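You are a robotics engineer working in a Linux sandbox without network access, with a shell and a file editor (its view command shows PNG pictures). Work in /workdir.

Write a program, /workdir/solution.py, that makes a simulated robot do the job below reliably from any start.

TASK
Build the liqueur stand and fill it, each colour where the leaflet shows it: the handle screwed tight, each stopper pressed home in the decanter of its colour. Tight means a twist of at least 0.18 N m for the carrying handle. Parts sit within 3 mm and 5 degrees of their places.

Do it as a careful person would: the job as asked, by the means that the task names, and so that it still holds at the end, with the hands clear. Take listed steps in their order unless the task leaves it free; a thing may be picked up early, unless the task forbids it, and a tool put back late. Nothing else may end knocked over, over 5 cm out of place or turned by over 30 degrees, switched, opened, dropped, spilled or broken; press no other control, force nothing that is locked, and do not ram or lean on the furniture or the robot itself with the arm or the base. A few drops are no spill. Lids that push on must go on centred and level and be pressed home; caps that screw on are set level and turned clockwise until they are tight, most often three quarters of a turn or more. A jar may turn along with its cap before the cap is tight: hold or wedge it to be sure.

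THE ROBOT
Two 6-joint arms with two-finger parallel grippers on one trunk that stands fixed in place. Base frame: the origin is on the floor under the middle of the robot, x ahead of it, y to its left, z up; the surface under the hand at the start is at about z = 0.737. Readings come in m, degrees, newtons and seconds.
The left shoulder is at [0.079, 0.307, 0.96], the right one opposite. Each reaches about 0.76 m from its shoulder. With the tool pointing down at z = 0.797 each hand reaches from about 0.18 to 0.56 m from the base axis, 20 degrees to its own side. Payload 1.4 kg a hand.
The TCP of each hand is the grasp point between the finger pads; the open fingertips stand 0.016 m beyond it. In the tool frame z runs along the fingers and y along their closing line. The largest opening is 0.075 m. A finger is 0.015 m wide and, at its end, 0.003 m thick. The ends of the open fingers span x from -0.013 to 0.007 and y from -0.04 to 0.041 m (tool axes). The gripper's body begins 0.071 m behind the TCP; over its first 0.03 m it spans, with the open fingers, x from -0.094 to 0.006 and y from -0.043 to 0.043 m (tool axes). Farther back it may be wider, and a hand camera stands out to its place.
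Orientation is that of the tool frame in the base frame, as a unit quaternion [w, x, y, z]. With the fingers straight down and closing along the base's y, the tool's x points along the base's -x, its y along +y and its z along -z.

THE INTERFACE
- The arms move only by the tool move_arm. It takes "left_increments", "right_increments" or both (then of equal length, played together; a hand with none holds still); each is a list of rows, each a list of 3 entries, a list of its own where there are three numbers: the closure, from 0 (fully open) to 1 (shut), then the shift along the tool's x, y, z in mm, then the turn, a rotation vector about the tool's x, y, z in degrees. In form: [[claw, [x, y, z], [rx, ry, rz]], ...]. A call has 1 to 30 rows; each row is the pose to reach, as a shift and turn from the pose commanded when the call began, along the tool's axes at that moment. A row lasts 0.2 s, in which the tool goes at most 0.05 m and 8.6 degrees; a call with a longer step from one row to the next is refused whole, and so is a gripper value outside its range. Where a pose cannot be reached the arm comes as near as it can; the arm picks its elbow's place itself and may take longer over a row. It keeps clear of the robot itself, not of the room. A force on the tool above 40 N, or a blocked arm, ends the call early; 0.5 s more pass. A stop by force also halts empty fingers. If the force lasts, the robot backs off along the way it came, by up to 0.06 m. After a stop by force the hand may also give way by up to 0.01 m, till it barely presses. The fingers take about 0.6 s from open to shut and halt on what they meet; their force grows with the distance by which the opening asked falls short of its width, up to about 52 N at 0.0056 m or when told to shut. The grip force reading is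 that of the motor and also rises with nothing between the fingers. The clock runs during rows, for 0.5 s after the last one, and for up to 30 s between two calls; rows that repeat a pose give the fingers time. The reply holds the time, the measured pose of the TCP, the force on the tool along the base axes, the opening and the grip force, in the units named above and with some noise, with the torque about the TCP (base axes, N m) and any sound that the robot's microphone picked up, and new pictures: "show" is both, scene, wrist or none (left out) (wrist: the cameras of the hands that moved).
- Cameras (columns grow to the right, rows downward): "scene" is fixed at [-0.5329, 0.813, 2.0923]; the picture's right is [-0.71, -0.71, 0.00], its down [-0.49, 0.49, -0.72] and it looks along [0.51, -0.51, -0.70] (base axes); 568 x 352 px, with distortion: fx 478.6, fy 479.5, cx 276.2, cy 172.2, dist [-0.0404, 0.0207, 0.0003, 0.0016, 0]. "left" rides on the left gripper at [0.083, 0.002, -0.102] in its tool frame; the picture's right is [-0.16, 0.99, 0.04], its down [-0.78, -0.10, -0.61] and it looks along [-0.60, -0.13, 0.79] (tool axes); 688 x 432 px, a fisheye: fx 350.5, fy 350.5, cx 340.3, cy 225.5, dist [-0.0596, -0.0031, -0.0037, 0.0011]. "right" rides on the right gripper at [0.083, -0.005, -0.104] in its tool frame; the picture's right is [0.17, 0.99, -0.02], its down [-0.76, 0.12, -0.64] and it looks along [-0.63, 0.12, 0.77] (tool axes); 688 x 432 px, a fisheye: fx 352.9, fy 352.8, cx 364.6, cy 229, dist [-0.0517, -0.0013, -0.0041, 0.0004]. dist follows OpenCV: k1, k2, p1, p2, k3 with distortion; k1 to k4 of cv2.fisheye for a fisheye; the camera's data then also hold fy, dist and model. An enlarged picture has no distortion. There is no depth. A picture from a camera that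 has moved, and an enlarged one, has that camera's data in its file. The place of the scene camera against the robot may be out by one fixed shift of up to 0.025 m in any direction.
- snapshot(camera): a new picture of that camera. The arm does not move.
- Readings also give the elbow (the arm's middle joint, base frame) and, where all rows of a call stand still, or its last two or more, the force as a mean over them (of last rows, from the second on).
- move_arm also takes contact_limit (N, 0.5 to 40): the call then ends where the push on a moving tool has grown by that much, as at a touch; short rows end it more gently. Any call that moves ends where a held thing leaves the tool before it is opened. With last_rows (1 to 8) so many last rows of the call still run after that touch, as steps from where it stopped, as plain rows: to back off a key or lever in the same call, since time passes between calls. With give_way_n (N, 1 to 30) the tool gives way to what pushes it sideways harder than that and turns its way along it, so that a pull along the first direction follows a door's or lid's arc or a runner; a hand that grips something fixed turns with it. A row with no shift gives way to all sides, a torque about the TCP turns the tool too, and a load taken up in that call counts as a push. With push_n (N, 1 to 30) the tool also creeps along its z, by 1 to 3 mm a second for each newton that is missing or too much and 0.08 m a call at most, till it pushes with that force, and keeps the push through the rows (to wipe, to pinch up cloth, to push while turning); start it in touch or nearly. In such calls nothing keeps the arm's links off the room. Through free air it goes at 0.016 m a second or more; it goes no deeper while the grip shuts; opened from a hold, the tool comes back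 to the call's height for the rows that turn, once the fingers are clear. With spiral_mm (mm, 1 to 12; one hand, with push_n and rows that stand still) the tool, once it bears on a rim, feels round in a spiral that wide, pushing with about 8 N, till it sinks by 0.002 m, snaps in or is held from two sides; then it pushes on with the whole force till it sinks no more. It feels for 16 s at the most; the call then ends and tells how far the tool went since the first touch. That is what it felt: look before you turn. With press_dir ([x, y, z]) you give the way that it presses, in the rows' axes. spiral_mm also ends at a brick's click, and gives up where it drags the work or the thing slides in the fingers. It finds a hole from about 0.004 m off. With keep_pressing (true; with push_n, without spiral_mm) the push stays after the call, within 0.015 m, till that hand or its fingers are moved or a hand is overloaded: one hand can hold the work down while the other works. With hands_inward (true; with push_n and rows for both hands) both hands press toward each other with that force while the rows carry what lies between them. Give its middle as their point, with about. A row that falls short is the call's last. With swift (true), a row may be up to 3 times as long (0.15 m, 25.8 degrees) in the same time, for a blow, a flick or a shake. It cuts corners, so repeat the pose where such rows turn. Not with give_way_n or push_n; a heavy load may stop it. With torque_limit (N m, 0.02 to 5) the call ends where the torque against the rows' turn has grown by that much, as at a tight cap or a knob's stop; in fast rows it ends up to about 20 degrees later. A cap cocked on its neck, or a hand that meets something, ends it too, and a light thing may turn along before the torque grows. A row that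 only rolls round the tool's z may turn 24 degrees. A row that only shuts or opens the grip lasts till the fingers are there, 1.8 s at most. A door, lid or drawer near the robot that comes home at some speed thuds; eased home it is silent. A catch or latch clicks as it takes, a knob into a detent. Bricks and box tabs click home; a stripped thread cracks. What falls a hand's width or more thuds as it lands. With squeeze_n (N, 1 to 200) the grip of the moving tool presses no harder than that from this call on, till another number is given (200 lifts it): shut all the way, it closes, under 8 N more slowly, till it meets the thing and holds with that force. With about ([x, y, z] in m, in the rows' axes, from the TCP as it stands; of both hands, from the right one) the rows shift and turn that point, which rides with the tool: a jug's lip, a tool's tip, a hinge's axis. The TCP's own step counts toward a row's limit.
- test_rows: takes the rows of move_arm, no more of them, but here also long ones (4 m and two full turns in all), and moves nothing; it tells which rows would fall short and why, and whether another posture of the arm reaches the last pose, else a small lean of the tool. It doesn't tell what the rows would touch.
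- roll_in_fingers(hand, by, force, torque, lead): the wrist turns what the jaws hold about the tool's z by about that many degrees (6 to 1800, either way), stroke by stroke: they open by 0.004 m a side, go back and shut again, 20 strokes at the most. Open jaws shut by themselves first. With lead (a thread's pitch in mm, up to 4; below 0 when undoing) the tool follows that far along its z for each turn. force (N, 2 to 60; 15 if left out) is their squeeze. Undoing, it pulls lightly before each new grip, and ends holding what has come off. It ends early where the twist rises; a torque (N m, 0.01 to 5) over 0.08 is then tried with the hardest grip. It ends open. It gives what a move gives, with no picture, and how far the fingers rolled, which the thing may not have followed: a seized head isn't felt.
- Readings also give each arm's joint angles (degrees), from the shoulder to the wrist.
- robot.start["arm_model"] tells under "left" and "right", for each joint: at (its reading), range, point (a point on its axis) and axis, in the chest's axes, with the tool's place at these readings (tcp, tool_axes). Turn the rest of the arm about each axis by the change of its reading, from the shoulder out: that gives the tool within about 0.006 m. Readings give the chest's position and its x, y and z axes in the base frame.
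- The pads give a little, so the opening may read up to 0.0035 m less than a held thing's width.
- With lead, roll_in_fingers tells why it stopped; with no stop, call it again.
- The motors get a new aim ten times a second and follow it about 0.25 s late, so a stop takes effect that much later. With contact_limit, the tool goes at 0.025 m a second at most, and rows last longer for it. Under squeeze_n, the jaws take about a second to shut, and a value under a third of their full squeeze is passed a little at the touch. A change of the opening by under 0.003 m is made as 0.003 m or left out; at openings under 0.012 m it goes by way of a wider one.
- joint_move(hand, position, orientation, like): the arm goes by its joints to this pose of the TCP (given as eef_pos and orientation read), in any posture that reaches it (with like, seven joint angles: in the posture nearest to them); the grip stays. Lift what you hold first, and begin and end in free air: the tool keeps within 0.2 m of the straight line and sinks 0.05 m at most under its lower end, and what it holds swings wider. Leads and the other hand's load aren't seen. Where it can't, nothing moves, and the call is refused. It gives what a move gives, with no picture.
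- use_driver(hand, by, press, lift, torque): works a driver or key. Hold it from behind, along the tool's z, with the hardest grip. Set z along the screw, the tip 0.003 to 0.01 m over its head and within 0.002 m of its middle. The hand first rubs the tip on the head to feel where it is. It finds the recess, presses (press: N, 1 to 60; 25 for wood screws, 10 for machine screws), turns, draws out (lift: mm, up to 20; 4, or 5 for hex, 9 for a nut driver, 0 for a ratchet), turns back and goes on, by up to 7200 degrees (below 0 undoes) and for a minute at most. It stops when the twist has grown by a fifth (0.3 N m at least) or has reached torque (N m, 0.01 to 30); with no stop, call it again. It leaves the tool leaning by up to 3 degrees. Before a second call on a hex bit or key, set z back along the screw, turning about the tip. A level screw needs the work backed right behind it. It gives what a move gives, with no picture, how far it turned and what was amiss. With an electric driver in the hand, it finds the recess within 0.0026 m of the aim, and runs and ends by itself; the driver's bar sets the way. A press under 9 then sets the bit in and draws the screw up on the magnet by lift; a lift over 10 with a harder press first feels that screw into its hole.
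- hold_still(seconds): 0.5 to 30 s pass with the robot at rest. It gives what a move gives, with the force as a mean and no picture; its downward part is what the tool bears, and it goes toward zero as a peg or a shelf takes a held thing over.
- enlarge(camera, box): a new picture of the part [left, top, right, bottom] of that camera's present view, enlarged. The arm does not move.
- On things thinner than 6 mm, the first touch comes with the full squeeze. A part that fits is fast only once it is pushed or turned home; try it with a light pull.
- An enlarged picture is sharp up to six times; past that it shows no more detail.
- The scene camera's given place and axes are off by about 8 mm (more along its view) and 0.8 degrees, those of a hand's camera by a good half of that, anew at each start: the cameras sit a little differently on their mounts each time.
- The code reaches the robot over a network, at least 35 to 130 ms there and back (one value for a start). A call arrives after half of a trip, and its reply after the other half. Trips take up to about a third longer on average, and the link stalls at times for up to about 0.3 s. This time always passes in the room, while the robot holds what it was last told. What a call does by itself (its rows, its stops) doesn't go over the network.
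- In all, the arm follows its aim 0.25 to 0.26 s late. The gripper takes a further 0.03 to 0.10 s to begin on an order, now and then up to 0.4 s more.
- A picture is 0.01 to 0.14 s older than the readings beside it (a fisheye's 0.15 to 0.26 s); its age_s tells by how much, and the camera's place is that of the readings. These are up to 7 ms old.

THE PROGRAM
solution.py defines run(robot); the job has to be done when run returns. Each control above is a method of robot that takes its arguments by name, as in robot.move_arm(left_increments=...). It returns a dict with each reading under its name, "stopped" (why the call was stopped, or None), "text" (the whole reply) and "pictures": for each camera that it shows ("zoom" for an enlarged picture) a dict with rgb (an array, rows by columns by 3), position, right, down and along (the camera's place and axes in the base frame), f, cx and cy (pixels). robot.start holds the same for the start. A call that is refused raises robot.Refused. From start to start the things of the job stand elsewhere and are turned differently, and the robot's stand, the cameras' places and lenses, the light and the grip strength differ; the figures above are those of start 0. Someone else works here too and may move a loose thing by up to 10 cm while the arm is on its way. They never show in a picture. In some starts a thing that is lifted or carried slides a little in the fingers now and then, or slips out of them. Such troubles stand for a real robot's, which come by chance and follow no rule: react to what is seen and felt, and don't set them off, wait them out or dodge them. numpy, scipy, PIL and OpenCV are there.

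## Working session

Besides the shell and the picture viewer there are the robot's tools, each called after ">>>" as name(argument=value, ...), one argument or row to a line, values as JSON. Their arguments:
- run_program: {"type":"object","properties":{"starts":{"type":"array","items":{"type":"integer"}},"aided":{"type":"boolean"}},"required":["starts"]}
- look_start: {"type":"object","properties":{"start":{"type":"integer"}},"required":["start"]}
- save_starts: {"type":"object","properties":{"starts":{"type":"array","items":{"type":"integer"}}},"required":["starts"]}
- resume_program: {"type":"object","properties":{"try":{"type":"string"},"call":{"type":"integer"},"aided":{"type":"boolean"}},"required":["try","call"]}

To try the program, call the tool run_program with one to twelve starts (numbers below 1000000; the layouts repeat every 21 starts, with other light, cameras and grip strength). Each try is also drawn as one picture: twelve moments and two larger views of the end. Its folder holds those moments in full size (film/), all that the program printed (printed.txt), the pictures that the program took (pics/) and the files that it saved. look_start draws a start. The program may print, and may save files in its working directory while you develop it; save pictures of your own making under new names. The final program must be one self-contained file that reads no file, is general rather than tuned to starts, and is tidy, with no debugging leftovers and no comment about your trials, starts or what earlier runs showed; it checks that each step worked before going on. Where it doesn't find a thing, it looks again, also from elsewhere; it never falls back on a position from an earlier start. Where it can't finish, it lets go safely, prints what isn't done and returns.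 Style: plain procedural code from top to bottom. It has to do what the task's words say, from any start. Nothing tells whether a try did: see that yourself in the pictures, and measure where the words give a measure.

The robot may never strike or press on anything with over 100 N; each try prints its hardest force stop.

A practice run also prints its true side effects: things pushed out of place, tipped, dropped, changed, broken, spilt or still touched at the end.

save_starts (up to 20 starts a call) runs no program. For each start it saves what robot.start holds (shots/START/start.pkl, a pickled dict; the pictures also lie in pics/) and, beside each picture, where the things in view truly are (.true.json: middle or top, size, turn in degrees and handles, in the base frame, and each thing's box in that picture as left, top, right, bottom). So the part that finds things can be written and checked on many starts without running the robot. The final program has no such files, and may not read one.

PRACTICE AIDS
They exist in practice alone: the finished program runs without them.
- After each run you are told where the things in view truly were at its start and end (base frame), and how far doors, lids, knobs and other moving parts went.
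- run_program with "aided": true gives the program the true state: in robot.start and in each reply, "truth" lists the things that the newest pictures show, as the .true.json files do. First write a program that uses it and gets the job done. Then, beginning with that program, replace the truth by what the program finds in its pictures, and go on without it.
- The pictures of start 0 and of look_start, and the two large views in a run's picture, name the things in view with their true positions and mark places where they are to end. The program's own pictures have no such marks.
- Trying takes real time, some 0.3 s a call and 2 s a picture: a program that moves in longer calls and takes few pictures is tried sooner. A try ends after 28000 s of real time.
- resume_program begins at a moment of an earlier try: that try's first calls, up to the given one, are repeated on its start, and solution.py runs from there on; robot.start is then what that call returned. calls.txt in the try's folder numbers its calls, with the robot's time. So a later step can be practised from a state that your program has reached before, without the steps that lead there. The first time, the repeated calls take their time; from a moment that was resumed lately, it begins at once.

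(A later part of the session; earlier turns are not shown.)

```bash
cd /workdir; cat src/30_fit.py src/32_calibrate.py src/34_clear.py
```

```text
# ---------------------------------------------------------------- fitting shapes to pictures

def project(view, points):
    """Pixels of points given in the camera's frame."""
    return view["f"] * points[..., :2] / np.maximum(points[..., 2:], 1e-3) + view["centre"]


def in_picture(view, pixels, border=3):
    return ((pixels > border) & (pixels < np.array(view["rgb"].shape[1::-1]) - 1 - border)).all(-1)


def sample(image, pixels):
    pixels = np.asarray(pixels, np.float32)
    flat = pixels.reshape(-1, pixels.shape[-2], 2)
    values = cv2.remap(image, flat, None, cv2.INTER_LINEAR, borderMode=cv2.BORDER_REPLICATE)
    return values.reshape(pixels.shape[:-1] + image.shape[2:])


def contrast(view, blur):
    """Brightness and two colour differences, weighted so that a change of colour counts most."""
    if blur not in view["cache"]:
        mix = np.array([[0.2, 0.2, 0.2], [1.0, -1.0, 0.0], [0.5, 0.5, -1.0]], np.float32)
        view["cache"][blur] = cv2.GaussianBlur(cv2.transform(view["rgb"].astype(np.float32), mix), (0, 0), blur)
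    return view["cache"][blur]


def unhidden(view, points, skip=None):
    """Which points (camera frame) are hidden neither by the fingers nor by another known thing."""
    free = np.ones(len(points), bool)
    for thing in view["fingers"] + world["things"]:
        if thing is not skip and thing["T"] is not None and not thing.get("rough"):
            local = inverse(thing["T"]) @ view["T"]
            margin = 0.8 * MM if thing["kind"] == "fingers" or thing["kind"] in PROFILE else -MM
            free[free] = ~hides(thing, local[:3, 3], to_world(local, points[free]), margin)
    return free


def seen_outline(view, thing, X, spacing):
    """The edge points of a thing at pose X in the camera's frame that this picture can show."""
    eye = inverse(X)[:3, 3]
    pixel = max(to_world(X, np.mean(bounds(thing), axis=0))[2], 0.08) / view["f"]
    points, along = outline(thing["kind"], eye, min(spacing * pixel, 5 * MM), pixel)
    placed = to_world(X, points)
    keep = in_picture(view, project(view, placed), 5) & (placed[:, 2] > 0.02)
    keep[keep] = unhidden(view, placed[keep], thing)
    return points[keep], along[keep]


def pixels_and_normals(view, X, points, along):
    pixels = project(view, to_world(X, points))
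    tangent = unit(project(view, to_world(X, points + 1e-4 * along)) - pixels)
    return pixels, tangent[:, ::-1] * [1, -1]


def edge_profiles(view, pixels, normals, reach):
    """Edge strength across each outline point; edges that run another way count less."""
    blur = 0.8 if reach < 5 else 1.4 if reach < 14 else 2.5
    image = contrast(view, blur)
    offsets = np.linspace(-1.2, 1.2, 25) * reach
    tangent = normals[:, None, ::-1] * [1, -1] * blur
    across = normals[:, None] * blur * 0.7
    middle = pixels[:, None] + normals[:, None] * offsets[:, None]
    a, b, c, d = (sample(image, middle + i * across + j * tangent) for i in (1, -1) for j in (1, -1))
    return offsets, np.maximum(length(a + b - c - d) - 0.7 * length(a - b + c - d), 0)


def nearest_edges(view, pixels, normals, reach):
    """For each outline point: how far off its edge lies, and how clear that edge is (0 to 1)."""
    offsets, strength = edge_profiles(view, pixels, normals, reach)
    before, here, after = strength[:, :-2], strength[:, 1:-1], strength[:, 2:]
    merit = np.sqrt(here) * (here >= before) * (here > after) * np.exp(-0.5 * (offsets[1:-1] / reach / 0.8) ** 2)
    best = np.arange(len(pixels)), merit.argmax(1)
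    a, b, c = before[best], here[best], after[best]
    fine = np.clip(0.5 * (a - c) / np.minimum(a - 2 * b + c, -1e-6), -0.5, 0.5)
    return offsets[1:-1][best[1]] + fine * (offsets[1] - offsets[0]), (merit[best] > 0) * b ** 2 / (b ** 2 + 50)


def edge_map(view, shrink):
    """How clearly an edge of each of eight directions passes each pixel of the shrunk picture."""
    key = ("edges", shrink)
    if key not in view["cache"]:
        image = cv2.resize(contrast(view, 0.8), None, fx=1 / shrink, fy=1 / shrink, interpolation=cv2.INTER_AREA)
        gx, gy = cv2.Sobel(image, -1, 1, 0, scale=0.25), cv2.Sobel(image, -1, 0, 1, scale=0.25)
        total = np.ones((1, 3), np.float32)
        xx, xy, yy = (cv2.transform(g, total) for g in (gx * gx, gx * gy, gy * gy))
        layers = []
        for angle in np.arange(8) * np.pi / 4:
            match = np.maximum(((xx - yy) * float(np.cos(angle)) + xy * float(2 * np.sin(angle))) / (xx + yy + 60), 0)
            layers.append((255 * cv2.GaussianBlur(match * match, (0, 0), 0.7)).astype(np.uint8))
        view["cache"][key] = np.array(layers)
    return view["cache"][key]


def edge_support(view, pixels, normals, shrink):
    layers = edge_map(view, shrink)
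    layer = np.rint(np.arctan2(normals[..., 1], normals[..., 0]) * 8 / np.pi).astype(int) % 8
    cell = np.clip(((pixels + 0.5) / shrink).astype(np.int32), 0, np.array(layers.shape[:0:-1]) - 1)
    return layers[layer, cell[..., 1], cell[..., 0]] / np.float32(255)


def slide_outline(view, thing, X, doubt, ways):
    """Shift the thing along two ways (camera frame), within doubt, to where its outline fits best."""
    points, along = seen_outline(view, thing, X, 9)
    if len(points) < 12:
        return X
    normals = pixels_and_normals(view, X, points, along)[1]
    points = to_world(X, points)
    pixel = points[:, 2].mean() / view["f"]
    shrink = 1 if doubt < 10 * pixel else 2 if doubt < 30 * pixel else 4
    steps = np.linspace(-doubt, doubt, 2 * int(doubt / pixel / shrink) + 3)
    shifts = np.array(list(itertools.product(steps, steps))) @ ways.T
    score = edge_support(view, project(view, points + shifts[:, None]), normals, shrink).mean(1)
    return shifted(X, shifts[np.argmax(score * (1 - 0.12 * (length(shifts) / doubt) ** 2))])


def fit(view, thing, spread, doubt=0.0, reaches=(9, 5, 3, 2, 2), axes=np.eye(3), guess=None):
    """Fit a thing's outline to one picture, starting from a guessed pose or else from where it is thought to be.

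    spread is how far its turn (degrees) and place (mm) may be out, along the axes and about its
    middle. Returns its pose in the camera's frame, the share of its outline that was matched,
    and the information that the picture holds on that pose; None where too little of it shows.
    """
    centre, guess = pose(np.mean(bounds(thing), axis=0)), thing["T"] if guess is None else guess
    start = inverse(view["T"]) @ guess
    stiffness = np.kron(np.eye(2), guess[:3, :3].T @ axes) / (np.asarray(spread) * np.repeat([DEG, MM], 3))
    stiffness = stiffness @ stiffness.T
    shifts = view["T"][:3, :3].T @ axes * spread[3:] / max(spread[3:])
    most_visible = np.linalg.svd(np.cross(unit((start @ centre)[:3, 3]), shifts.T))[0][:, :2]
    X = slide_outline(view, thing, start, doubt, shifts @ most_visible) if doubt else start
    for reach in reaches:
        points, along = seen_outline(view, thing, X, 7)
        if len(points) < 12:
            return None
        pixels, normals = pixels_and_normals(view, X, points, along)
        offset, clear = nearest_edges(view, pixels, normals, reach)
        found = pixels + normals * offset[:, None]
        # Neighbouring edge points err together, so many of them count as few.
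        worth = min(1.0, 40 / len(points)) / 0.4 ** 2
        for _ in range(3):
            placed = to_world(X, points)
            miss = ((found - project(view, placed)) * normals).sum(1)
            slope = np.column_stack([normals, -(normals * placed[:, :2]).sum(1) / placed[:, 2]])
            slope = (slope * view["f"] / placed[:, 2:]) @ X[:3, :3]
            J = np.hstack([np.cross(points - centre[:3, 3], slope), slope])
            weight = worth * clear / (1 + (miss / (0.15 + 0.3 * reach)) ** 2) ** 1.5
            info = J.T @ (J * weight[:, None])
            pull = as_nudge(inverse(X @ centre) @ start @ centre)
            step = np.linalg.solve(info + stiffness, J.T @ (weight * miss) + stiffness @ pull)
            X = X @ centre @ nudge(step) @ inverse(centre)
    tolerance = max(1.0, 0.15 * MM * view["f"] / placed[:, 2].mean())
    return {"X": X, "T": view["T"] @ X, "match": float(np.mean(clear * (np.abs(miss) < tolerance))),
            "info": info, "centre": centre, "count": len(points)}


def best_of(fits):
    return max(filter(None, fits), key=lambda found: found["match"], default=None)


# ---------------------------------------------------------------- learning the arms' errors

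def note_sighting(view, thing, found):
    """Keep where a picture showed the base or the plate, with the weight that it deserves."""
    X = found["X"] @ found["centre"]
    back = inverse(X)
    carry = np.block([[back[:3, :3], np.zeros((3, 3))], [np.cross(back[:3, 3], back[:3, :3].T).T, back[:3, :3]]])
    shake = carry * np.repeat([0.05 * DEG, 0.25 * MM], 3)
    doubt = np.linalg.inv(found["info"] + np.eye(6)) + shake @ shake.T
    world["sightings"].append({"hand": view["hand"], "q": view["q"], "drift": view["drift"], "thing": thing, "X": X,
                               "scale": world["scale"], "weight": np.linalg.inv(np.linalg.cholesky(doubt))})


def adjust_arms():
    """Find the arms' errors, the set's size and the poses that explain all sightings best."""
    sightings = world["sightings"]
    things = {s["thing"]["kind"]: s["thing"] for s in sightings}
    size = USUAL_ERRORS.size

    def unpack(x):
        errors = {hand: USUAL_ERRORS + x[:, i * size:(i + 1) * size].reshape(-1, 5, 6) * ERROR_SPREAD
                  for i, hand in enumerate(SIDE)}
        scale = 1 + 0.05 * x[:, -1]
        places = x[:, 2 * size:-1].reshape(len(x), -1, 4) * 0.1
        return errors, scale, {kind: pose(t["T"][:3, 3] + places[:, i, :3], about(2, yaw_of(t["T"]) + places[:, i, 3]))
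                               for i, (kind, t) in enumerate(things.items())}

    def misses(x):
        errors, scale, poses = unpack(x)
        out = []
        for s in sightings:
            hand = s["hand"]
            camera = true_frames(hand, errors[hand], s["q"], s["drift"])[-1] @ arms[hand]["mount"] @ nudge(errors[hand][:, 4])
            centre = pose(np.mean(bounds(s["thing"]), axis=0) * scale[:, None] / world["scale"])
            seen = pose(s["X"][:3, 3] * scale[:, None] / s["scale"], s["X"][:3, :3])
            out.append(as_nudge(inverse(camera @ seen) @ poses[s["thing"]["kind"]] @ centre) @ s["weight"].T)
        for hand, arm in arms.items():
            if "fingers" in arm:
                miss = as_nudge(arm["mount"] @ nudge(errors[hand][:, 4]) @ arm["fingers"])
                out.append(miss / [1, 1, 1, MM, 0.25 * MM, MM])
        return np.stack(out, axis=1)

    x = np.concatenate([((arms[hand]["errors"] - USUAL_ERRORS) / np.maximum(ERROR_SPREAD, 1e-9)).ravel() for hand in SIDE]
                       + [np.zeros(4 * len(things)), [(world["scale"] - 1) / 0.05]])
    for tolerance in (1e4, 1e4, 20, 6, 4, 4):
        values = misses(x + 1e-5 * np.eye(len(x) + 1, len(x), -1))
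        trust = (1 + (length(values[0]) / tolerance) ** 2)[:, None] ** -0.5
        J = ((values[1:] - values[0]) * trust / 1e-5).reshape(len(x), -1)
        x = x - np.linalg.solve(J @ J.T + np.eye(len(x)), J @ (values[0] * trust).ravel() + x)
    errors, scale, poses = unpack(x[None])
    for hand in SIDE:
        arms[hand]["errors"] = errors[hand][0]
    for kind, thing in things.items():
        thing["T"] = poses[kind][0]
    world["scale"], world["table"] = float(scale[0]), float(poses["base"][0, 2, 3])
    return length(values[0])[:len(sightings)]


# ---------------------------------------------------------------- keeping clear of things
# The arm is a set of balls: x, y, z and radius, in mm.

FINGER_BALLS = np.array([(x, r, z, r) for z, r, far, count in (
    (13.5, 1.5, -6, 4), (10, 1.8, -10, 4), (5, 2.2, -15, 4), (-1, 2.6, -21, 4), (-8, 3.3, -28, 4),
    (-16, 4.3, -36, 4), (-26, 6.2, -46, 4), (-37, 8.5, -58, 4), (-49, 11, -84, 5))
    for x in np.linspace(far + r, 7 - r, count)])
BODY_BALLS = np.array(
    [(x, y, -73, 22) for x in (-79, -56, -33, -10) for y in (-29, 0, 29)]
    + [(-44, 0, z, 35) for z in (-105, -130, -155, -180)] + [(-84, 0, -100, 20)]
    + [(x, 0, -125, 16) for x in (0, 20, 40, 60)])
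CAMERA_BALLS = np.array([(x, 0, -18, 16) for x in (-5, 5)])
LINK_BALLS = {1: [(0, 0, z, 48) for z in (190, 264)], 2: [(x, 0, 60, 43) for x in (50, 100, 150, 200, 245)],
              3: [(35, 0, 35, 38), (74, 0, 50, 40), (74, 0, 85, 40)]}
TRUNK = [{"kind": "trunk", "T": pose(), "box": [(-0.3, -wide, 0), (front, wide, top)], "rough": True}
         for front, wide, top in ((0.13, 0.38, 0.99), (0.17, 0.48, 0.86))]
ROOMY = 0.04


def placed_balls(T, balls):
    centres = balls[..., :3] @ np.swapaxes(T[..., :3, :3], -1, -2) + T[..., None, :3, 3]
    return np.concatenate([centres, np.broadcast_to(balls[..., 3:], centres.shape[:-1] + (1,))], axis=-1)


def hand_balls(hand, opening):
    camera = placed_balls(camera_mount(hand), CAMERA_BALLS * MM)
    balls = np.vstack([FINGER_BALLS * MM, FINGER_BALLS * MM * [1, -1, 1, 1], BODY_BALLS * MM, camera])
    slide = np.sign(balls * [0, 1, 0, 0]) * (np.arange(len(balls)) < 2 * len(FINGER_BALLS))[:, None]
    return balls + slide * np.asarray(opening)[..., None, None] / 2


def thing_balls(kind):
    if kind in SLAB:
        a, b, c = sized(SLAB[kind])
        return np.array([(x, y, c / 2, c / 2) for x in np.linspace(-a, a, 11) for y in np.linspace(-b, b, 8)])
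    profile = sized(PROFILE[kind])
    profile = np.vstack([profile, (profile[1:] + profile[:-1])[np.diff(profile[:, 0]) > 0.02] / 2])
    return np.array([(r * np.cos(a), r * np.sin(a), z, 0) for z, r in profile for a in np.arange(8) * np.pi / 4])


def arm_balls(hand, q, opening, loaded=True):
    frames = true_frames(hand, arms[hand]["errors"], q)
    parts = [placed_balls(frames[-1], hand_balls(hand, opening))]
    parts += [placed_balls(frames[j], np.array(balls) * MM) for j, balls in LINK_BALLS.items()]
    held = arms[hand]["held"]
    if loaded and held:
        parts.append(placed_balls(frames[-1] @ held["in hand"], thing_balls(held["kind"])))
    return np.concatenate(parts, axis=-2)


def obstacles(*without):
    return TRUNK + [t for t in world["things"] if t["T"] is not None and not any(t is w for w in without)]


def clearance(balls, things, most=ROOMY):
    """The least gap between each set of balls and the things, up to most."""
    flat = balls.reshape(-1, 4)
    gaps = np.full(len(flat), most)
    lows, highs = (np.ascontiguousarray(flat[:, :3].T + way * (flat[:, 3] + most)) for way in (-1, 1))
    for thing in things:
        corners = corners_of(thing)
        near = np.flatnonzero(((lows < corners.max(0)[:, None]) & (highs > corners.min(0)[:, None])).all(0))
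        if len(near):
            gaps[near] = np.minimum(gaps[near], distance(thing, to_local(thing["T"], flat[near, :3])) - flat[near, 3])
    return gaps.reshape(balls.shape[:-1]).min(-1)


def over_table(balls):
    return (balls[..., 2] - balls[..., 3]).min(-1) - world["table"]


def room_around(hand, q):
    """The gap between the arm with its load and everything else, for postures q."""
    arm, other = arms[hand], OTHER[hand]
    balls = arm_balls(hand, q, max(arm["width"], arm["opening"]))
    gap = np.minimum(clearance(balls, obstacles(arm["held"])), over_table(balls))
    theirs = arm_balls(other, arms[other]["q"], WIDEST, loaded=False)
    theirs = theirs[(theirs[:, 3] > 0.025) | (np.arange(len(theirs)) % 6 == 0)]
    apart = cdist(balls[..., :3].reshape(-1, 3), theirs[:, :3]) - theirs[:, 3]
    return np.minimum(gap, (apart.min(1).reshape(balls.shape[:-1]) - balls[..., 3]).min(-1) - 0.04)


def effort(step):
    """About how many metres the hand's farthest part goes in a change of posture."""
    return length(step * [0.6, 0.45, 0.35, 0.28, 0.22, 0.14])


def tightness(hand, a, b):
    """The least gap on the way from posture a to b, and how far the hand goes close to things."""
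    count = int(effort(b - a) / 0.012) + 2
    gaps = room_around(hand, np.linspace(a, b, count))
    return gaps.min(), 0.012 * ((1 - gaps / ROOMY) ** 2).sum()


def route(hand, goal):
    """Postures that lead clear of everything to the goal, or None."""
    start, chance = arms[hand]["q"], world["chance"]
    ends = np.array([start, goal])
    needed = min(0.014, room_around(hand, ends).min() - 2 * MM)
    tools = tool_at(hand, ends)
    inward = unit((SHOULDER[hand][:3, 3] - tools[:, :3, 3]) * [1, 1, 0])
    nodes = np.vstack([ends] + [joints_for(hand, shifted(tools, UP * up + inward * back - tools[:, :3, 2] * out))
                                for up, back, out in ((0.04, 0, 0), (0.09, 0.01, 0), (0.15, 0.04, 0),
                                                      (0.06, 0.06, 0), (0.02, 0, 0.06), (0.17, 0.13, 0))])
    nodes = nodes[(leeway(nodes) > -6 * DEG * (nodes[:, 2] < JOINT_RANGE[0, 2])) | (np.arange(len(nodes)) < 2)]
    tested = {}
    for _ in range(4):
        costs = effort(nodes[:, None] - nodes) + 0.06
        for _ in range(60):
            for pair, cost in tested.items():
                costs[pair] = costs[pair[::-1]] = cost
            total, before = dijkstra(costs, indices=0, return_predecessors=True)
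            if total[1] > 100:
                break
            path = [1]
            while path[0]:
                path.insert(0, before[path[0]])
            fresh = [pair for pair in zip(path, path[1:]) if pair not in tested]
            if not fresh:
                return nodes[path[1:]]
            for pair in fresh:
                least, close = tightness(hand, *nodes[list(pair)])
                tested[pair] = costs[pair] + 6 * close if least > needed else 1e3
        extra = ends[chance.integers(2, size=300)] + chance.normal(size=(300, 6)) * chance.uniform(0.1, 0.6, (300, 1))
        extra = extra[leeway(extra) > 0]
        nodes = np.vstack([nodes, extra[room_around(hand, extra) > 0.03][:14]])
    return None
```

```bash
cd /workdir; cat src/40_move.py src/45_base.py
```

```text
# ---------------------------------------------------------------- moving and looking

def read_pose(reply, hand):
    w, x, y, z = reply[hand + "_orientation"]
    return pose(reply[hand + "_eef_pos"], Rotation.from_quat([x, y, z, w]).as_matrix())


def picture_pose(picture):
    return pose(picture["position"], turn(turn_vector(np.column_stack([picture[k] for k in ("right", "down", "along")]))))


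def take_readings(reply):
    world["snaps"] = world.get("snaps", 0) + ("snap" in reply.get("text", ""))
    for hand, arm in arms.items():
        arm["read"] = read_pose(reply, hand)
        q = solve_joints(inverse(SHOULDER[hand]) @ arm["read"])
        arm["drift"] = np.clip(arm["drift"] + (q - arm["q"]) / (0.1 * DEG), -1, 1)
        arm.update(q=q, width=reply[hand + "_gripper_width"], force=np.array(reply[hand + "_wrist_force"]),
                   torque=np.array(reply[hand + "_torque"]))
        if arm["held"]:
            arm["held"]["T"] = tool_pose(hand) @ arm["held"]["in hand"]


def wake_up(robot):
    world.clear()
    world.update(robot=robot, scale=1.0, table=TABLE_HEIGHT, things=[], sightings=[], views=[], templates={},
                 failures=[], chance=np.random.default_rng(0))
    for hand in SIDE:
        lens = robot.start["pictures"][hand]
        arms[hand] = {"errors": USUAL_ERRORS, "lens": lens, "mount": inverse(read_pose(robot.start, hand)) @ picture_pose(lens),
                      "q": np.zeros(6), "drift": np.zeros(6), "opening": WIDEST, "held": None}
    take_readings(robot.start)
    for arm in arms.values():
        arm["aim"] = arm["q"]


def play(hand, postures, openings=None, **options):
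    """Run through postures, a row each. Returns why the arm was stopped, or None."""
    arm, robot = arms[hand], world["robot"]
    openings = np.broadcast_to(arm["opening"] if openings is None else openings, len(postures))
    for first in range(0, len(postures), 30):
        aims, widths = np.array(postures[first:first + 30]), openings[first:first + 30]
        steps = as_nudge(inverse(link_frames(arm["aim"])[-1]) @ link_frames(aims)[-1])
        rows = [[float(np.clip(1 - width / WIDEST, 0, 1)), (step[3:] / MM).tolist(), (step[:3] / DEG).tolist()]
                for step, width in zip(steps, widths)]
        reply = robot.move_arm(**{hand + "_increments": rows}, **options)
        take_readings(reply)
        arm.update(aim=arm["q"] if reply["stopped"] else aims[-1], opening=float(widths[-1]))
        if reply["stopped"]:
            return reply["stopped"]
    return None


def paced(postures, pace):
    """Pick rows from a finely divided way, so that the tool starts and ends gently."""
    tools = link_frames(postures)[-1]
    steps = as_nudge(inverse(tools[:-1]) @ tools[1:])
    rows = np.append(0, np.cumsum(np.maximum(length(steps[:, 3:]) / 0.046, length(steps[:, :3]) / (8 * DEG)) + 1e-9))
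    count = int(rows[-1] / pace + 2.3)
    speed = np.minimum(np.minimum(np.arange(count) + 1, count - np.arange(count)) / 2.2, 1)
    marks = np.cumsum(speed) / speed.sum() * rows[-1]
    return np.column_stack([np.interp(np.append(marks, rows[-1]), rows, joint) for joint in postures.T])


def travel(hand, goal):
    """Take the arm round all things to a posture. Tells whether it got there."""
    for _ in range(2):
        postures = route(hand, goal)
        if postures is None:
            return False
        trim(hand)
        if not any(play(hand, paced(np.linspace(arms[hand]["aim"], q, 60), 1.0)) for q in postures):
            return True
        if arms[hand]["held"] and not still_holds(hand):
            return False
    return False


def glide(hand, T, pace=0.4, **options):
    """Move the tool straight to pose T. Returns why it was stopped, or None."""
    postures = joints_for(hand, between(tool_at(hand, arms[hand]["aim"]), T, np.linspace(0, 1, 30)), arms[hand]["drift"])
    return play(hand, paced(postures, pace), **options)


def trim(hand):
    """In free air: allow from now on for what the arm hangs off its aim. The first millimetres are mere friction."""
    arm = arms[hand]
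    off = length((tool_pose(hand) - tool_at(hand, arm["aim"]))[:3, 3])
    arm["aim"] = arm["aim"] + (arm["q"] - arm["aim"]) * np.interp(off, [1.5 * MM, 6 * MM], [0.2, 0.8])


def settle(hand, T, tolerance=1.5 * MM):
    """Glide to T, a few times if the tool comes to rest off it. False if it is blocked."""
    for _ in range(3):
        trim(hand)
        if glide(hand, T):
            return False
        off = length((tool_pose(hand) - T)[:3, 3])
        if off < tolerance:
            break
    return off < 6 * MM


def drag(hand, T):
    """Draw what the hand grips to pose T in small steps, allowing in each for what the joints have yielded so far."""
    arm = arms[hand]
    for tool in shifted(between(tool_pose(hand), T, np.minimum(np.arange(1, 17) / 14, 1) ** 1.4), -UP * 0.5 * MM):
        aim = joints_for(hand, tool) + 0.9 * (arm["aim"] - arm["q"])
        if play(hand, np.linspace(arm["aim"], aim, 3)[1:]) or length((tool_pose(hand) - tool)[:3, 3]) > 0.015:
            break
    play(hand, np.linspace(arm["aim"], arm["q"], 6)[1:])


def set_fingers(hand, opening, rows=1, **options):
    arm = arms[hand]
    return play(hand, [arm["aim"]] * rows, np.linspace(arm["width"], opening, rows + 1)[1:], **options)


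def still_holds(hand):
    return arms[hand]["width"] > 3 * MM


def look(hand, points, margin=0.01, widest=1.0):
    """An enlarged picture of the surroundings of some points, or None if they are out of view."""
    arm, lens = arms[hand], arms[hand]["lens"]
    around = np.reshape(points, (-1, 1, 3)) + margin * np.vstack([np.eye(3), -np.eye(3)])
    local = to_local(tool_pose(hand) @ camera_mount(hand), around.reshape(-1, 3))
    angle = np.minimum(np.arctan2(length(local[:, :2]), local[:, 2]), widest)
    radius = lens["f"] * angle * np.polyval([*lens["dist"][::-1], 1], angle ** 2)
    pixels = unit(local[:, :2]) * radius[:, None] + [lens["cx"], lens["cy"]]
    middle, half = (pixels.max(0) + pixels.min(0)) / 2, np.maximum(np.ptp(pixels, axis=0) / 2, 55)
    box = np.clip([middle - half, middle + half], 0, lens["rgb"].shape[1::-1]).astype(int)
    if np.ptp(box, axis=0).min() < 30:
        return None
    picture = world["robot"].enlarge(camera=hand, box=box.ravel().tolist())["pictures"]["zoom"]
    q = solve_joints(inverse(SHOULDER[hand]) @ picture_pose(picture) @ inverse(arm["mount"]))
    return place_view({"rgb": picture["rgb"], "f": picture["f"], "centre": np.array([picture["cx"], picture["cy"]]),
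                       "hand": hand, "q": q, "drift": arm["drift"], "width": arm["width"], "cache": {}})


def place_view(view):
    """Work out where camera and fingers were for a picture, by what is now known of the arm."""
    tool = true_frames(view["hand"], arms[view["hand"]]["errors"], view["q"], view["drift"])[-1]
    view.update(T=tool @ camera_mount(view["hand"]), fingers=[{"kind": "fingers", "T": tool, "opening": view["width"]}])
    return view


def look_at(hand, thing, margin=0.01, widest=1.0):
    return look(hand, corners_of(thing), margin, widest)


def viewpoints(hand, point, radius, count=50000):
    """Random postures whose camera shows a ball round the point beside the fingers; and the cameras' places."""
    q = world["chance"].uniform(JOINT_RANGE[0] + 5 * DEG, JOINT_RANGE[1] - 5 * DEG, (count, 6))
    x, y, _ = to_local(SHOULDER[hand], point)
    q[:, 0] = np.arctan2(y, x) + q[:, 0] * 0.5
    q[:, 1] = world["chance"].uniform(0, 115 * DEG, count) - q[:, 2] - q[:, 3]
    q = q[leeway(q) > 5 * DEG]
    tool = tool_at(hand, q)
    eye = camera_mount(hand)[:3, 3]
    sight = rotate(np.swapaxes(tool[:, :3, :3], 1, 2), point - tool[:, :3, 3]) - eye
    size = np.arctan2(radius, length(sight))
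    shows = ((np.abs(np.arctan2(-sight[:, 0], sight[:, 2]) - 17 * DEG) < np.maximum(14 * DEG - size, 4 * DEG))
             & (np.abs(np.arcsin(unit(sight)[:, 1])) < np.maximum(34 * DEG - size, 10 * DEG)))
    q, tool = q[shows], tool[shows]
    free = room_around(hand, q) > 0.025
    return q[free], tool[free, :3, 3] + tool[free, :3, :3] @ eye


def park(hand):
    """Fold the arm away on its own side."""
    goal = DEG * np.array([38 * SIDE[hand], -22, 8, 72, 0, 0])
    return effort(goal - arms[hand]["q"]) < 0.05 or travel(hand, goal)


# ---------------------------------------------------------------- finding the base, and calibrating on it

def plane_grid(low, high, step, z):
    x, y = np.meshgrid(np.arange(low[0], high[0], step), np.arange(low[1], high[1], step), indexing="ij")
    return np.stack([x, y, np.full_like(x, z)], axis=-1)


def peaks(score, apart, least, count):
    """The cells of the highest local maxima."""
    cells = np.argwhere((score >= cv2.dilate(score, np.ones((apart, apart), np.uint8))) & (score > least))
    return tuple(cells[np.argsort(-score[tuple(cells.T)])[:count]].T)


def four_hole_poses(view):
    """Poses of the base that would put its corner holes on four dark dots of the picture."""
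    grid = plane_grid((0.2, -0.6), (0.95, 0.7), 1.5 * MM, world["table"] + height_of("base"))
    pixels = project(view, to_local(view["T"], grid))
    light = np.log(cv2.GaussianBlur(sample(view["rgb"].max(2).astype(np.float32), pixels), (0, 0), 0.9) + 12)
    ring = [(5, 0), (-5, 0), (0, 5), (0, -5), (4, 3), (-3, 4), (-4, -3), (3, -4)]
    darker = (np.min([np.roll(light, shift, (0, 1)) for shift in ring], axis=0) - light) * in_picture(view, pixels)
    cells = peaks(darker, 9, 0.08, 80)
    dots, pixels = grid[cells][:, :2] @ [1, 1j], pixels[cells]
    holes = sized([(x, y, SLAB["base"][2]) for x, y in CORNERS])
    poses = []
    for i, j in itertools.combinations(range(len(dots)), 2):
        diagonal = dots[j] - dots[i]
        if not 0.19 < abs(diagonal) < 0.32:
            continue
        others = (dots[i] + dots[j]) / 2 + diagonal / 2 * complex(*CORNERS[1]) / complex(*CORNERS[3]) * np.array([[1], [-1]])
        if np.abs(dots - others).min(1).max() < 0.03:
            seen = pixels[[i, *np.abs(dots - others).argmin(1), j]]
            _, spin, place = cv2.solvePnP(holes, (seen - view["centre"]) / view["f"], np.eye(3), None)
            X = pose(place.ravel(), turn(spin.ravel()))
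            miss = length(project(view, to_world(X, holes)) - seen).max()
            if miss < 2.5 and (view["T"] @ X)[2, 2] > np.cos(13 * DEG):
                poses.append((miss, view["T"] @ X))
    return [T for _, T in sorted(poses, key=lambda entry: entry[0])[:6]]


def spot_base(view, expected=None):
    """The fit of the base in a picture whose camera may still be some degrees out, or None."""
    if expected is not None:
        found = fit(view, expected, (2, 2, 2, 10, 10, 10), 0.02)
        if found and found["match"] > 0.62 and found["count"] > 90:
            return found
    fits = []
    for T in four_hole_poses(view):
        if expected is not None and T[:3, 0] @ expected["T"][:3, 0] < 0:
            T = T @ pose(axes=about(2, np.pi))
        as_base, as_plate = (fit(view, {"kind": kind, "T": T @ pose((0, 0, height_of("base") - height_of(kind)))},
                                 (3, 3, 3, 10, 10, 10), reaches=(6, 3, 2, 2)) for kind in ("base", "plate"))
        if as_base and as_base["match"] > 0.5 and not (as_plate and as_plate["match"] > 0.75 * as_base["match"]):
            fits.append(as_base)
    return best_of(fits)


def go_and_see(hand, point, radius, distance, side=UP, unlike=()):
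    """Bring the camera to about that distance from a point: on that side of it, but not on those in unlike."""
    park(OTHER[hand])
    postures, eyes = viewpoints(hand, point, radius)
    sight = unit(eyes - point)
    cost = (0.5 * effort(postures - arms[hand]["q"]) + 2 * np.abs(np.log(length(eyes - point) / distance))
            - 1.5 * sight @ side + sum(np.exp(-(length(sight - old) / 0.5) ** 2) for old in unlike))
    return any(travel(hand, q) for q in postures[np.argsort(cost)[:3]])


def find_base():
    for hand, y in [("left", 0.1), ("right", -0.12), ("left", 0.35), ("right", 0.05), ("left", -0.05), ("right", -0.35)] * 2:
        point = np.array([0.55, y, world["table"]])
        if go_and_see(hand, point, 0.2, 0.5):
            found = spot_base(look(hand, point, 0.32))
            if found:
                return {"kind": "base", "T": pose(found["T"][:3, 3], about(2, yaw_of(found["T"])))}, hand
    return None, None


def sight_fingers(hand):
    """Find where the open fingers are as seen from their camera; keep the clearest result."""
    arm = arms[hand]
    view = look(hand, to_world(tool_pose(hand), [(0, -0.05, 0), (0, 0.05, 0)]))
    found = fit(view, view["fingers"][0], (0.2, 0.2, 0.2, 6, 6, 6), 0.012, (20, 12, 7, 4, 2, 2))
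    if found and found["match"] > arm.get("finger match", 0.5):
        arm.update({"fingers": found["X"], "finger match": found["match"]})


def spread_out(postures, first, count):
    """Some postures that differ as much as they can, in an order that is short to go through."""
    chosen = [first]
    for _ in range(min(count, len(postures))):
        weights = [2, 1.5, 1.5, 1, 1.3, 0.7]
        chosen.append(postures[cdist(postures * weights, np.array(chosen) * weights).min(1).argmax()])
    tour = [chosen.pop(0)]
    while chosen:
        tour.append(chosen.pop(effort(np.array(chosen) - tour[-1]).argmin()))
    return tour[1:]


def table_colour(hand, base):
    """The colour that the grey table round the base has in a hand's pictures."""
    ring, colours = to_world(base["T"], ring_points(0, 0, 0, 0.19, 0.02)[:, :3]), []
    for view in map(place_view, world["views"]):
        if view["hand"] == hand:
            pixels = project(view, to_local(view["T"], ring))
            colours.extend(sample(view["rgb"], pixels)[in_picture(view, pixels)] + 1.0)
    return np.median(colours / np.mean(colours, axis=1, keepdims=True), axis=0)


def calibrate(hand, base):
    """Learn an arm's errors by looking at the base from many postures. Tells whether that worked."""
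    park(OTHER[hand])
    for count in (10, 6, 6):
        postures, eyes = viewpoints(hand, middle_of(base), 0.1)
        sight = eyes - middle_of(base)
        good = (length(sight) > 0.26) & (unit(sight)[:, 2] > min(0.55, np.median(unit(sight)[:, 2])))
        agreeing = 0
        for q in spread_out(postures[good], arms[hand]["q"], count):
            view = travel(hand, q) and look_at(hand, base, 0.02)
            found = view and spot_base(view, base)
            if found:
                if arms[hand].get("finger match", 0) < 0.8:
                    sight_fingers(hand)
                note_sighting(view, base, found)
                world["views"].append(dict(view, cache={}))
                agreeing = sum(miss < 7 and s["hand"] == hand for miss, s in zip(adjust_arms(), world["sightings"]))
        if agreeing >= 8:
            arms[hand]["white"] = table_colour(hand, base)
            return True
    return False
```

```bash
cd /workdir; cat src/50_find.py src/55_survey.py
```

```text
# ---------------------------------------------------------------- finding things in a picture

# Hue and how far it may stray, in degrees, and the least saturation.
TINTS = {"pink": (348, 24, 0.17), "blue": (200, 30, 0.2), "brass": (46, 15, 0.38), "wood": (36, 20, 0.2)}
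OPALINE = ("pink", "blue")
# What is looked for, large things first: how many there are, and their tints.
STOCK = {"leaflet": (1, ("wood",)), "plate": (1, ("wood",)), "rack": (1, ("wood",)), "decanter": (2, OPALINE),
         "glass": (6, OPALINE), "handle": (1, ("brass",)), "stopper": (2, OPALINE), "pillar": (4, ("brass",))}
GOOD_MATCH = 0.5
# How far, in pixels, the steps of a fit seek for edges; in a sharp picture these series are tried in turn.
SHARP_REACHES = [(16, 9, 5, 3, 2, 2), (9, 5, 4, 3, 3, 2, 2, 2), (7, 4, 2, 2)]


def sort_of(thing):
    return thing["kind"].split()[-1]


def has_tint(view, tint):
    """Which pixels have that tint once the colour of the light is taken out."""
    if "hues" not in view["cache"]:
        even = cv2.GaussianBlur(view["rgb"].astype(np.float32), (0, 0), 1.0) / np.float32(arms[view["hand"]]["white"])
        view["cache"]["hues"] = cv2.split(cv2.cvtColor(even, cv2.COLOR_RGB2HSV))
    (hue, saturation, value), (middle, stray, least) = view["cache"]["hues"], TINTS[tint]
    return ((np.abs(wrap(hue - middle, 360)) < stray) & (saturation > least) & (value > 22)).astype(np.uint8)


def probes(kind):
    """Points of a thing that show its tint from any side."""
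    if kind in PROFILE:
        return np.outer([0.45, 0.3, 0.7], UP) * height_of(kind)
    spots = np.array([(28, 36), (-28, -36), (-92, 40), (92, -40), (92, 40), (-92, -40)])
    if kind == "leaflet":
        return on_plan(spots)
    return sized([(x, y, SLAB[kind][2]) for x, y in spots * ((1, 1) if kind == "plate" else (1.4, 0.15))])


def silhouette(view, thing):
    X = inverse(view["T"]) @ thing["T"]
    points = to_world(X, outline(thing["kind"], inverse(X)[:3, 3], 4 * MM)[0])
    pixels = project(view, points[points[:, 2] > 0.03])
    mask = np.zeros(view["rgb"].shape[:2], np.uint8)
    return cv2.fillConvexPoly(mask, cv2.convexHull(pixels.astype(np.int32)), 1) if len(pixels) > 2 else mask


def tint_of(view, thing):
    """Which of its possible tints a thing shows most, and on what share of it."""
    inside = silhouette(view, thing)
    return max((np.sum(has_tint(view, tint) & inside) / (inside.sum() + 1), tint) for tint in STOCK[sort_of(thing)][1])[::-1]


def unexplained(view, tints):
    """The pixels of these tints that belong to no known thing."""
    left = 0
    for tint in tints:
        covered = np.zeros(view["rgb"].shape[:2], np.uint8)
        for thing in world["things"]:
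            if not thing.get("rough") and (tint not in OPALINE or thing.get("colour") == tint or thing["kind"] == "leaflet"):
                covered |= silhouette(view, dict(thing, kind="post") if thing["kind"] == "base" else thing)
        left = left | (has_tint(view, tint) & (1 - cv2.dilate(covered, np.ones((7, 7), np.uint8))))
    return cv2.dilate(cv2.erode(left, np.ones((2, 2), np.uint8)), np.ones((7, 7), np.uint8))


def ground(points):
    """The height of the table, or of the base or the plate, at these points."""
    heights = np.full(len(points), world["table"])
    for thing in world["things"]:
        if thing["kind"] in ("base", "plate") and "in hand" not in thing:
            a, b, c = sized(SLAB[thing["kind"]])
            inside = (np.abs(to_local(thing["T"], points)[:, :2]) < (a, b)).all(1)
            heights[inside] = np.maximum(heights[inside], thing["T"][2, 3] + c)
    return heights


def resting_poses(kind, lying, count):
    """Poses in which a thing rests on the plane z = 0, at so many turns about the vertical."""
    if lying:
        T = pose(UP * radius_of(kind), about(1, np.pi / 2))
    else:
        T = pose(UP * height_of("rest") * (kind == "plate"))
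    T = shifted(T, -to_world(T, probes(kind)[0]) * [1, 1, 0])
    return pose(axes=about(2, np.arange(count) * 2 * np.pi / count)) @ T


def templates(kind):
    """A thing's outline from every ten degrees off its axis, as 64 points in random order."""
    if kind not in world["templates"]:
        eyes = 0.4 * about(1, np.linspace(2, 178, 19) * DEG * (kind in PROFILE)) @ UP
        edges = [np.hstack(outline(kind, eye + probes(kind)[0], 2.5 * MM)) for eye in eyes]
        share = world["chance"].permutation(64) / 64
        world["templates"][kind] = np.float32([points[(share * len(points)).astype(int)] for points in edges])
    return world["templates"][kind]


def outline_support(view, kind, places, axes, count, shrink):
    """How well the first points of the outline lie on edges, for many poses in the camera's frame."""
    polar = np.zeros(len(places), int)
    if kind in PROFILE:
        sight, axis = unit(-places - axes @ probes(kind)[0]), axes[:, :, 2]
        polar = np.rint(np.arccos(np.clip((sight * axis).sum(1), -1, 1)) / (10 * DEG)).astype(int)
        across = unit(np.cross(axis, sight))
        axes = np.stack([np.cross(across, axis), across, axis], axis=2)
    edges, axes = templates(kind)[polar, :count], np.float32(np.swapaxes(axes, 1, 2))
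    points, along = edges[..., :3] @ axes + np.float32(places[:, None]), edges[..., 3:] @ axes
    pixels = project(view, points)
    return np.where(in_picture(view, pixels), edge_support(view, pixels, np.cross(points, along), shrink), 0.12).mean(1)


def likely_poses(view, kind, lying, mask, middle, radius):
    """The resting poses near a point at which a kind of thing has its tint and its edges, with their scores."""
    step = (3 if kind in PROFILE else 6) * MM
    cells = plane_grid(middle - radius, np.minimum(middle + radius, 1.2 if kind == "leaflet" else 0.92), step, 0).reshape(-1, 3)
    cells[:, 2] = ground(cells)
    cells = cells if kind in PROFILE else cells[cells[:, 2] == world["table"]]
    turns = resting_poses(kind, lying, 120 if kind not in PROFILE else int(height_of(kind) / 0.0017) if lying else 1)
    turns = turns[np.abs(yaw_of(turns) + np.pi / 2) < 0.7] if kind == "leaflet" else turns
    shrink = int(np.clip(0.6 * step * view["f"] / length(view["T"][:3, 3] - middle) + 0.5, 1, 8))
    flat = cv2.distanceTransform(np.uint8(edge_map(view, shrink).max(0) < 90), cv2.DIST_L2, 3)
    mask = mask & cv2.resize(np.uint8(flat < 14), mask.shape[::-1])

    def tinted(points):
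        pixels = project(view, points)
        inside = in_picture(view, pixels) & (points[..., 2] > 0.03)
        columns, rows = np.moveaxis((pixels * inside[..., None]).astype(int), -1, 0)
        return inside & (mask[rows, columns] > 0), inside

    cells, turns = to_local(view["T"], cells), pose(axes=view["T"][:3, :3].T) @ turns
    cells = cells[tinted(cells + to_world(turns[0], probes(kind)[0]))[0]][:8000]
    misses = np.zeros((len(cells), len(turns)), int)
    for probe in probes(kind)[1:]:
        good, inside = tinted(cells[:, None] + turns[:, :3, :3] @ probe + turns[:, :3, 3])
        misses += inside & ~good
    cell, which = np.nonzero(misses <= (kind not in PROFILE))
    for count, kept in ((6, 20000), (20, 2000), (64, 500)):
        score = outline_support(view, kind, cells[cell] + turns[which, :3, 3], turns[which, :3, :3], count, shrink)
        order = np.argsort(-score)[:kept]
        cell, which, score = cell[order], which[order], score[order]
    found = []
    while len(score) and score[0] > 0.26 and len(found) < (2 if kind in ("leaflet", "plate") else 8):
        found.append((score[0], {"kind": kind, "T": view["T"] @ shifted(turns[which[0]], cells[cell[0]])}))
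        apart = length(cells[cell] - cells[cell[0]]) > 7 * step
        cell, which, score = cell[apart], which[apart], score[apart]
    return found


def level_axes(thing):
    """Upright axes whose x runs along a lying thing."""
    return about(2, np.arctan2(thing["T"][1, 2], thing["T"][0, 2]))


def best_fit(view, thing, spread, doubt, axes=np.eye(3), flip=False, depths=None):
    """Fit a thing from several first guesses: turned if eight-sided, end for end, or nearer and farther by depths."""
    if not view:
        return None
    before, fits = thing["T"], []
    starts = before @ pose(axes=about(2, DEG * np.array([0, 15, 30] if thing["kind"] in EIGHT_SIDED else [0])))
    if flip:
        starts = np.vstack([starts, starts @ pose(UP * height_of(thing["kind"]), about(0, np.pi))])
    if depths:
        starts = shifted(before, np.outer(depths, unit((view["fingers"][0]["T"] - view["T"])[:3, 3])))
    sharp = view["f"] / length(view["T"][:3, 3] - middle_of(thing)) > 2500
    for reaches in SHARP_REACHES if sharp else SHARP_REACHES[-1:]:
        for T in starts:
            found = fit(view, thing, spread, doubt, reaches, axes, T)
            fits.append(found and dict(found, match=found["match"] - 0.03 * (T[:3, 2] @ before[:3, 2] < 0)))
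        if matches(best_of(fits), 0.62):
            break
    return best_of(fits)


def resting_fit(view, thing, doubt, flip=False):
    """Fit a thing that stands or lies; the more level the view, the more it may tell of the height."""
    twist = (0.3, 0.3, 15) if upright(thing) else (15, 0.4, 10)
    level = 1 - abs(unit(view["T"][:3, 3] - middle_of(thing))[2]) if view else 0
    spread = twist + (doubt / MM, doubt / MM, 1 + 0.6 * doubt / MM * level ** 2)
    return best_fit(view, thing, spread, doubt, level_axes(thing), flip and not upright(thing))


def guesses(view, sort, middle, radius):
    """Things of one sort that a picture seems to show besides the known ones, the likeliest first."""
    mask = unexplained(view, STOCK[sort][1])
    ways = [(sort, False)] + [(sort, True)] * (sort in PROFILE) + [("tipped rack", False)] * (sort == "rack")
    found = [entry for kind, lying in ways for entry in likely_poses(view, kind, lying, mask, middle, radius)]
    return sorted(found, key=lambda entry: -entry[0])


# ---------------------------------------------------------------- keeping track of the table

def known(sort):
    return [thing for thing in world["things"] if sort_of(thing) == sort]


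def is_known(thing):
    return any(thing is other for other in world["things"])


def loose_things():
    return [t for t in world["things"] if "colour" in t and not t.get("mounted") and "in hand" not in t]


def nearness(point, reach):
    return np.exp(-(length(world["cells"][..., :2] - point[:2]) / reach) ** 2)


def forget(thing):
    """Drop a thing that isn't where it was thought to be, and mark its surroundings for a new search."""
    world["things"] = [other for other in world["things"] if other is not thing]
    world["unseen"] += 3 * nearness(middle_of(thing), 0.12) + 0.3 * nearness(middle_of(thing), 0.35)


def matches(found, least=GOOD_MATCH):
    return bool(found) and found["match"] > least


def visible(view, points, skip=None):
    local = to_local(view["T"], points)
    return in_picture(view, project(view, local)) & (local[:, 2] > 0.03) & unhidden(view, local, skip)


def share_shown(view, thing):
    eye = to_local(thing["T"], view["T"][:3, 3])
    return visible(view, to_world(thing["T"], outline(thing["kind"], eye, 4 * MM)[0]), thing).mean()


def measure(hand, thing, doubt, view=None, flip=False):
    """Look closely at a resting thing and correct its pose. Tells whether it was there."""
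    found = resting_fit(view or look_at(hand, thing, doubt), thing, doubt, flip)
    if matches(found):
        thing["T"] = found["T"]
    return matches(found)


def is_over_table(thing):
    """Whether a thing is in or near the rectangle within which bare table has been seen."""
    bare = cv2.erode(np.uint8(world["bare"] > 0), np.ones((2, 2), np.uint8)) > 0
    offsets = world["cells"][bare, :2] - middle_of(thing)[:2]
    return ((offsets > -0.16).any(0) & (offsets < 0.16).any(0)).all()


def stands_out(view, thing):
    """Whether next to no wood shows round a thing, as it would round a strip of the plate or of the floor."""
    near, far = (cv2.dilate(silhouette(view, thing), np.ones((size, size), np.uint8)) for size in (5, 17))
    return (has_tint(view, "wood") & (far - near)).sum() < 0.12 * (far - near).sum()


def discover(view, sort, middle, radius):
    """Check each guess at a new thing in an enlarged picture, and keep those that hold."""
    hopefuls = []
    for _, guess in guesses(view, sort, middle, radius)[:10]:
        found = resting_fit(view, guess, 3 * MM, flip=True)
        if matches(found, 0.65 if sort in ("glass", "decanter") and not upright(guess) else GOOD_MATCH):
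            hopefuls.append(dict(guess, T=found["T"], match=found["match"]))
    hopefuls = [g for g in hopefuls if share_shown(view, g) > 0.55 and is_over_table(g) and (sort != "rack" or stands_out(view, g))]
    hopefuls.sort(key=lambda g: -g["match"])
    while hopefuls and (sort in PROFILE or not known(sort)):
        inside = silhouette(view, hopefuls[0])
        same = [(inside & area).sum() >= 0.4 * area.sum() for area in (silhouette(view, g) for g in hopefuls)]
        rivals, hopefuls = ([g for g, alike in zip(hopefuls, same) if alike == wanted] for wanted in (True, False))
        zoom = look_at(view["hand"], rivals[0])
        fits = [(resting_fit(zoom, g, 3 * MM, flip=True), g) for g in rivals[:3]]
        fits = [dict(g, T=found["T"], match=found["match"]) for found, g in fits
                if matches(found, 0.6 if sort == "plate" else GOOD_MATCH)]
        if fits:
            thing = max(fits, key=lambda g: g["match"])
            thing["colour"], share = tint_of(zoom, thing)
            if share > {"handle": 0.12, "rack": 0.4}.get(sort, 0.25):
                world["things"].append(thing)


def read_plan(hand, leaflet):
    """The colour that the leaflet's plan shows at each spot of the stand, or None."""
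    spots = BACK_ROW + FRONT_ROW + MIDDLE_ROW
    view = look(hand, to_world(leaflet["T"], on_plan((0, 0))), 0.07)
    found = view and fit(view, leaflet, (0.3, 0.3, 3, 5, 5, 5), reaches=(20, 12, 7, 4, 2))
    if not matches(found, 0.3):
        return None
    rings = [ring_points(*spot, 0, 19 if spot in MIDDLE_ROW else 8, 3)[:, :2] for spot in spots]
    shares = np.array([[sample(has_tint(view, tint), project(view, to_world(found["X"], on_plan(ring)))).mean()
                        for tint in OPALINE] for ring in rings])
    blue = shares.argmax(1)
    if np.ptp(shares, axis=1).min() < 0.4 or blue[:6].sum() != 3 or blue[6:].sum() != 1:
        return None
    return {spot: OPALINE[i] for spot, i in zip(spots, blue)}


def discover_leaflet(view, middle, radius):
    """The leaflet counts as found once its plan is read. Its size is its own: the table gives its distance."""
    for _, leaflet in guesses(view, "leaflet", middle, radius):
        found = fit(view, leaflet, (0.3, 0.3, 10, 20, 20, 15), reaches=(24, 16, 10, 6, 3, 2, 2))
        plan = matches(found) and not known("leaflet") and read_plan(view["hand"], dict(leaflet, T=found["T"]))
        if plan:
            sight = found["T"][:3, 3] - view["T"][:3, 3]
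            T = shifted(found["T"], sight * (world["table"] - found["T"][2, 3]) / sight[2])
            world["things"].append(dict(leaflet, T=T, plan=plan))


def scan(hand, middle, radius):
    """Take a wide picture: forget the things that are gone from it and note the new ones."""
    view = look(hand, middle, radius)
    if not view:
        return
    note_bare_table(view)
    for thing in loose_things():
        near = length(middle_of(thing) - view["T"][:3, 3]) < 0.6
        if near and share_shown(view, thing) > 0.8 and not matches(resting_fit(view, thing, 4 * MM)):
            if not measure(hand, thing, 12 * MM, flip=True):
                forget(thing)
    if not known("leaflet"):
        discover_leaflet(view, middle, radius + 0.15)
    for sort in STOCK:
        if sort in PROFILE or (sort in SLAB and not known(sort)):
            discover(view, sort, middle, radius + 0.1)
    if known("plate") and not known("rest"):
        T = known("plate")[0]["T"]
        world["things"].append({"kind": "rest", "T": pose([*T[:2, 3], world["table"]], about(2, yaw_of(T))), "rough": True})
    cells = world["cells"].reshape(-1, 3)
    sight = view["T"][:3, 3] - cells
    seen = (visible(view, cells) & visible(view, cells + UP * 0.06) & (length(sight) < 0.65) & (unit(sight)[:, 2] > 0.45)
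            & (np.abs(cells - middle).max(1) < radius + 0.09))
    world["unseen"] *= np.where(seen, 0.15, 1).reshape(world["unseen"].shape)


def note_bare_table(view):
    """Count for each cell how often it has looked like bare table, less how often it has not."""
    cells = world["cells"].reshape(-1, 3)
    patch = cells[:, None] + plane_grid((-0.016, -0.016), (0.02, 0.02), 0.008, 0).reshape(-1, 3)
    colours = (sample(view["rgb"], project(view, to_local(view["T"], patch))) + 1.0) / arms[view["hand"]]["white"]
    light = colours.mean(2)
    plain = (np.ptp(colours.mean(1), axis=1) < 0.14 * light.mean(1)) & (light.min(1) > 0.55 * light.max(1))
    seen = visible(view, cells) & (unit(view["T"][:3, 3] - cells)[:, 2] > 0.4)
    world["bare"] += (seen * np.where(plain, 1, -1)).reshape(world["bare"].shape)


def missing():
    return [sort for sort, (number, _) in STOCK.items() if len(known(sort)) < number]


def hand_for(point):
    """The nearer hand; near the middle, either."""
    y = point[1] + world["chance"].uniform(-0.06, 0.06)
    return min(SIDE, key=lambda hand: length(tool_pose(hand)[:3, 3] - point) * 0.3 - y * SIDE[hand])


def take_stock(needed):
    """Search the table until all things are known, or at least the needed sorts."""
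    for attempt in range(30):
        promise = cv2.GaussianBlur(world["unseen"], (0, 0), 3, borderType=cv2.BORDER_CONSTANT)
        if not missing() or (promise.max() < 0.1 and not set(missing()) & set(needed)):
            break
        point = world["cells"][np.unravel_index(promise.argmax(), promise.shape)]
        hand = hand_for(point)
        arms[hand]["opening"] = WIDEST
        if go_and_see(hand, point, 0.15, 0.4, unit(UP + world["chance"].normal(size=3) * min(0.05 * attempt, 0.6))):
            scan(hand, point, 0.25)
        world["unseen"] *= 1 - 0.5 * nearness(point, 0.15)
    return not set(missing()) & set(needed)


def label_votes(view, base):
    """+1 if a picture shows that the label is on the base's -y side, -1 if on its +y side, else 0."""
    for side in (-1, 1):
        x, z = np.meshgrid(np.arange(-78, 79, 4), (7, 12, 17))
        points = to_world(base["T"], sized(np.stack([x, side * SLAB["base"][1] + 0 * x, z], axis=-1).reshape(-1, 3)))
        shown = visible(view, points) & (side * unit(view["T"][:3, 3] - points) @ base["T"][:3, 1] > 0.25)
        light = sample(view["rgb"], project(view, to_local(view["T"], points)))[:, 1] + 5.0
        label, flanks = light[shown & (np.abs(x.ravel()) < 32)], light[shown & (np.abs(x.ravel()) > 40)]
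        if min(len(label), len(flanks)) > 24:
            ratio = np.median(label) / np.median(flanks)
            return -side if ratio > 1.7 else side if 0.8 < ratio < 1.25 else 0
    return 0


def find_front(base):
    """Turn the base's frame so that its label is on the -y side."""
    votes = sum(label_votes(place_view(view), base) for view in world["views"])
    for side in (1, -1) * 3:
        if abs(votes) < 2:
            outward = side * base["T"][:3, 1]
            hand = hand_for(middle_of(base) + 0.3 * outward)
            view = go_and_see(hand, middle_of(base) + 0.08 * outward, 0.08, 0.3, outward + UP * 0.7) and look_at(hand, base)
            votes += label_votes(view, base) if view else 0
    base["T"] = base["T"] @ pose(axes=about(2, np.pi * (votes < 0)))
    return votes != 0
```

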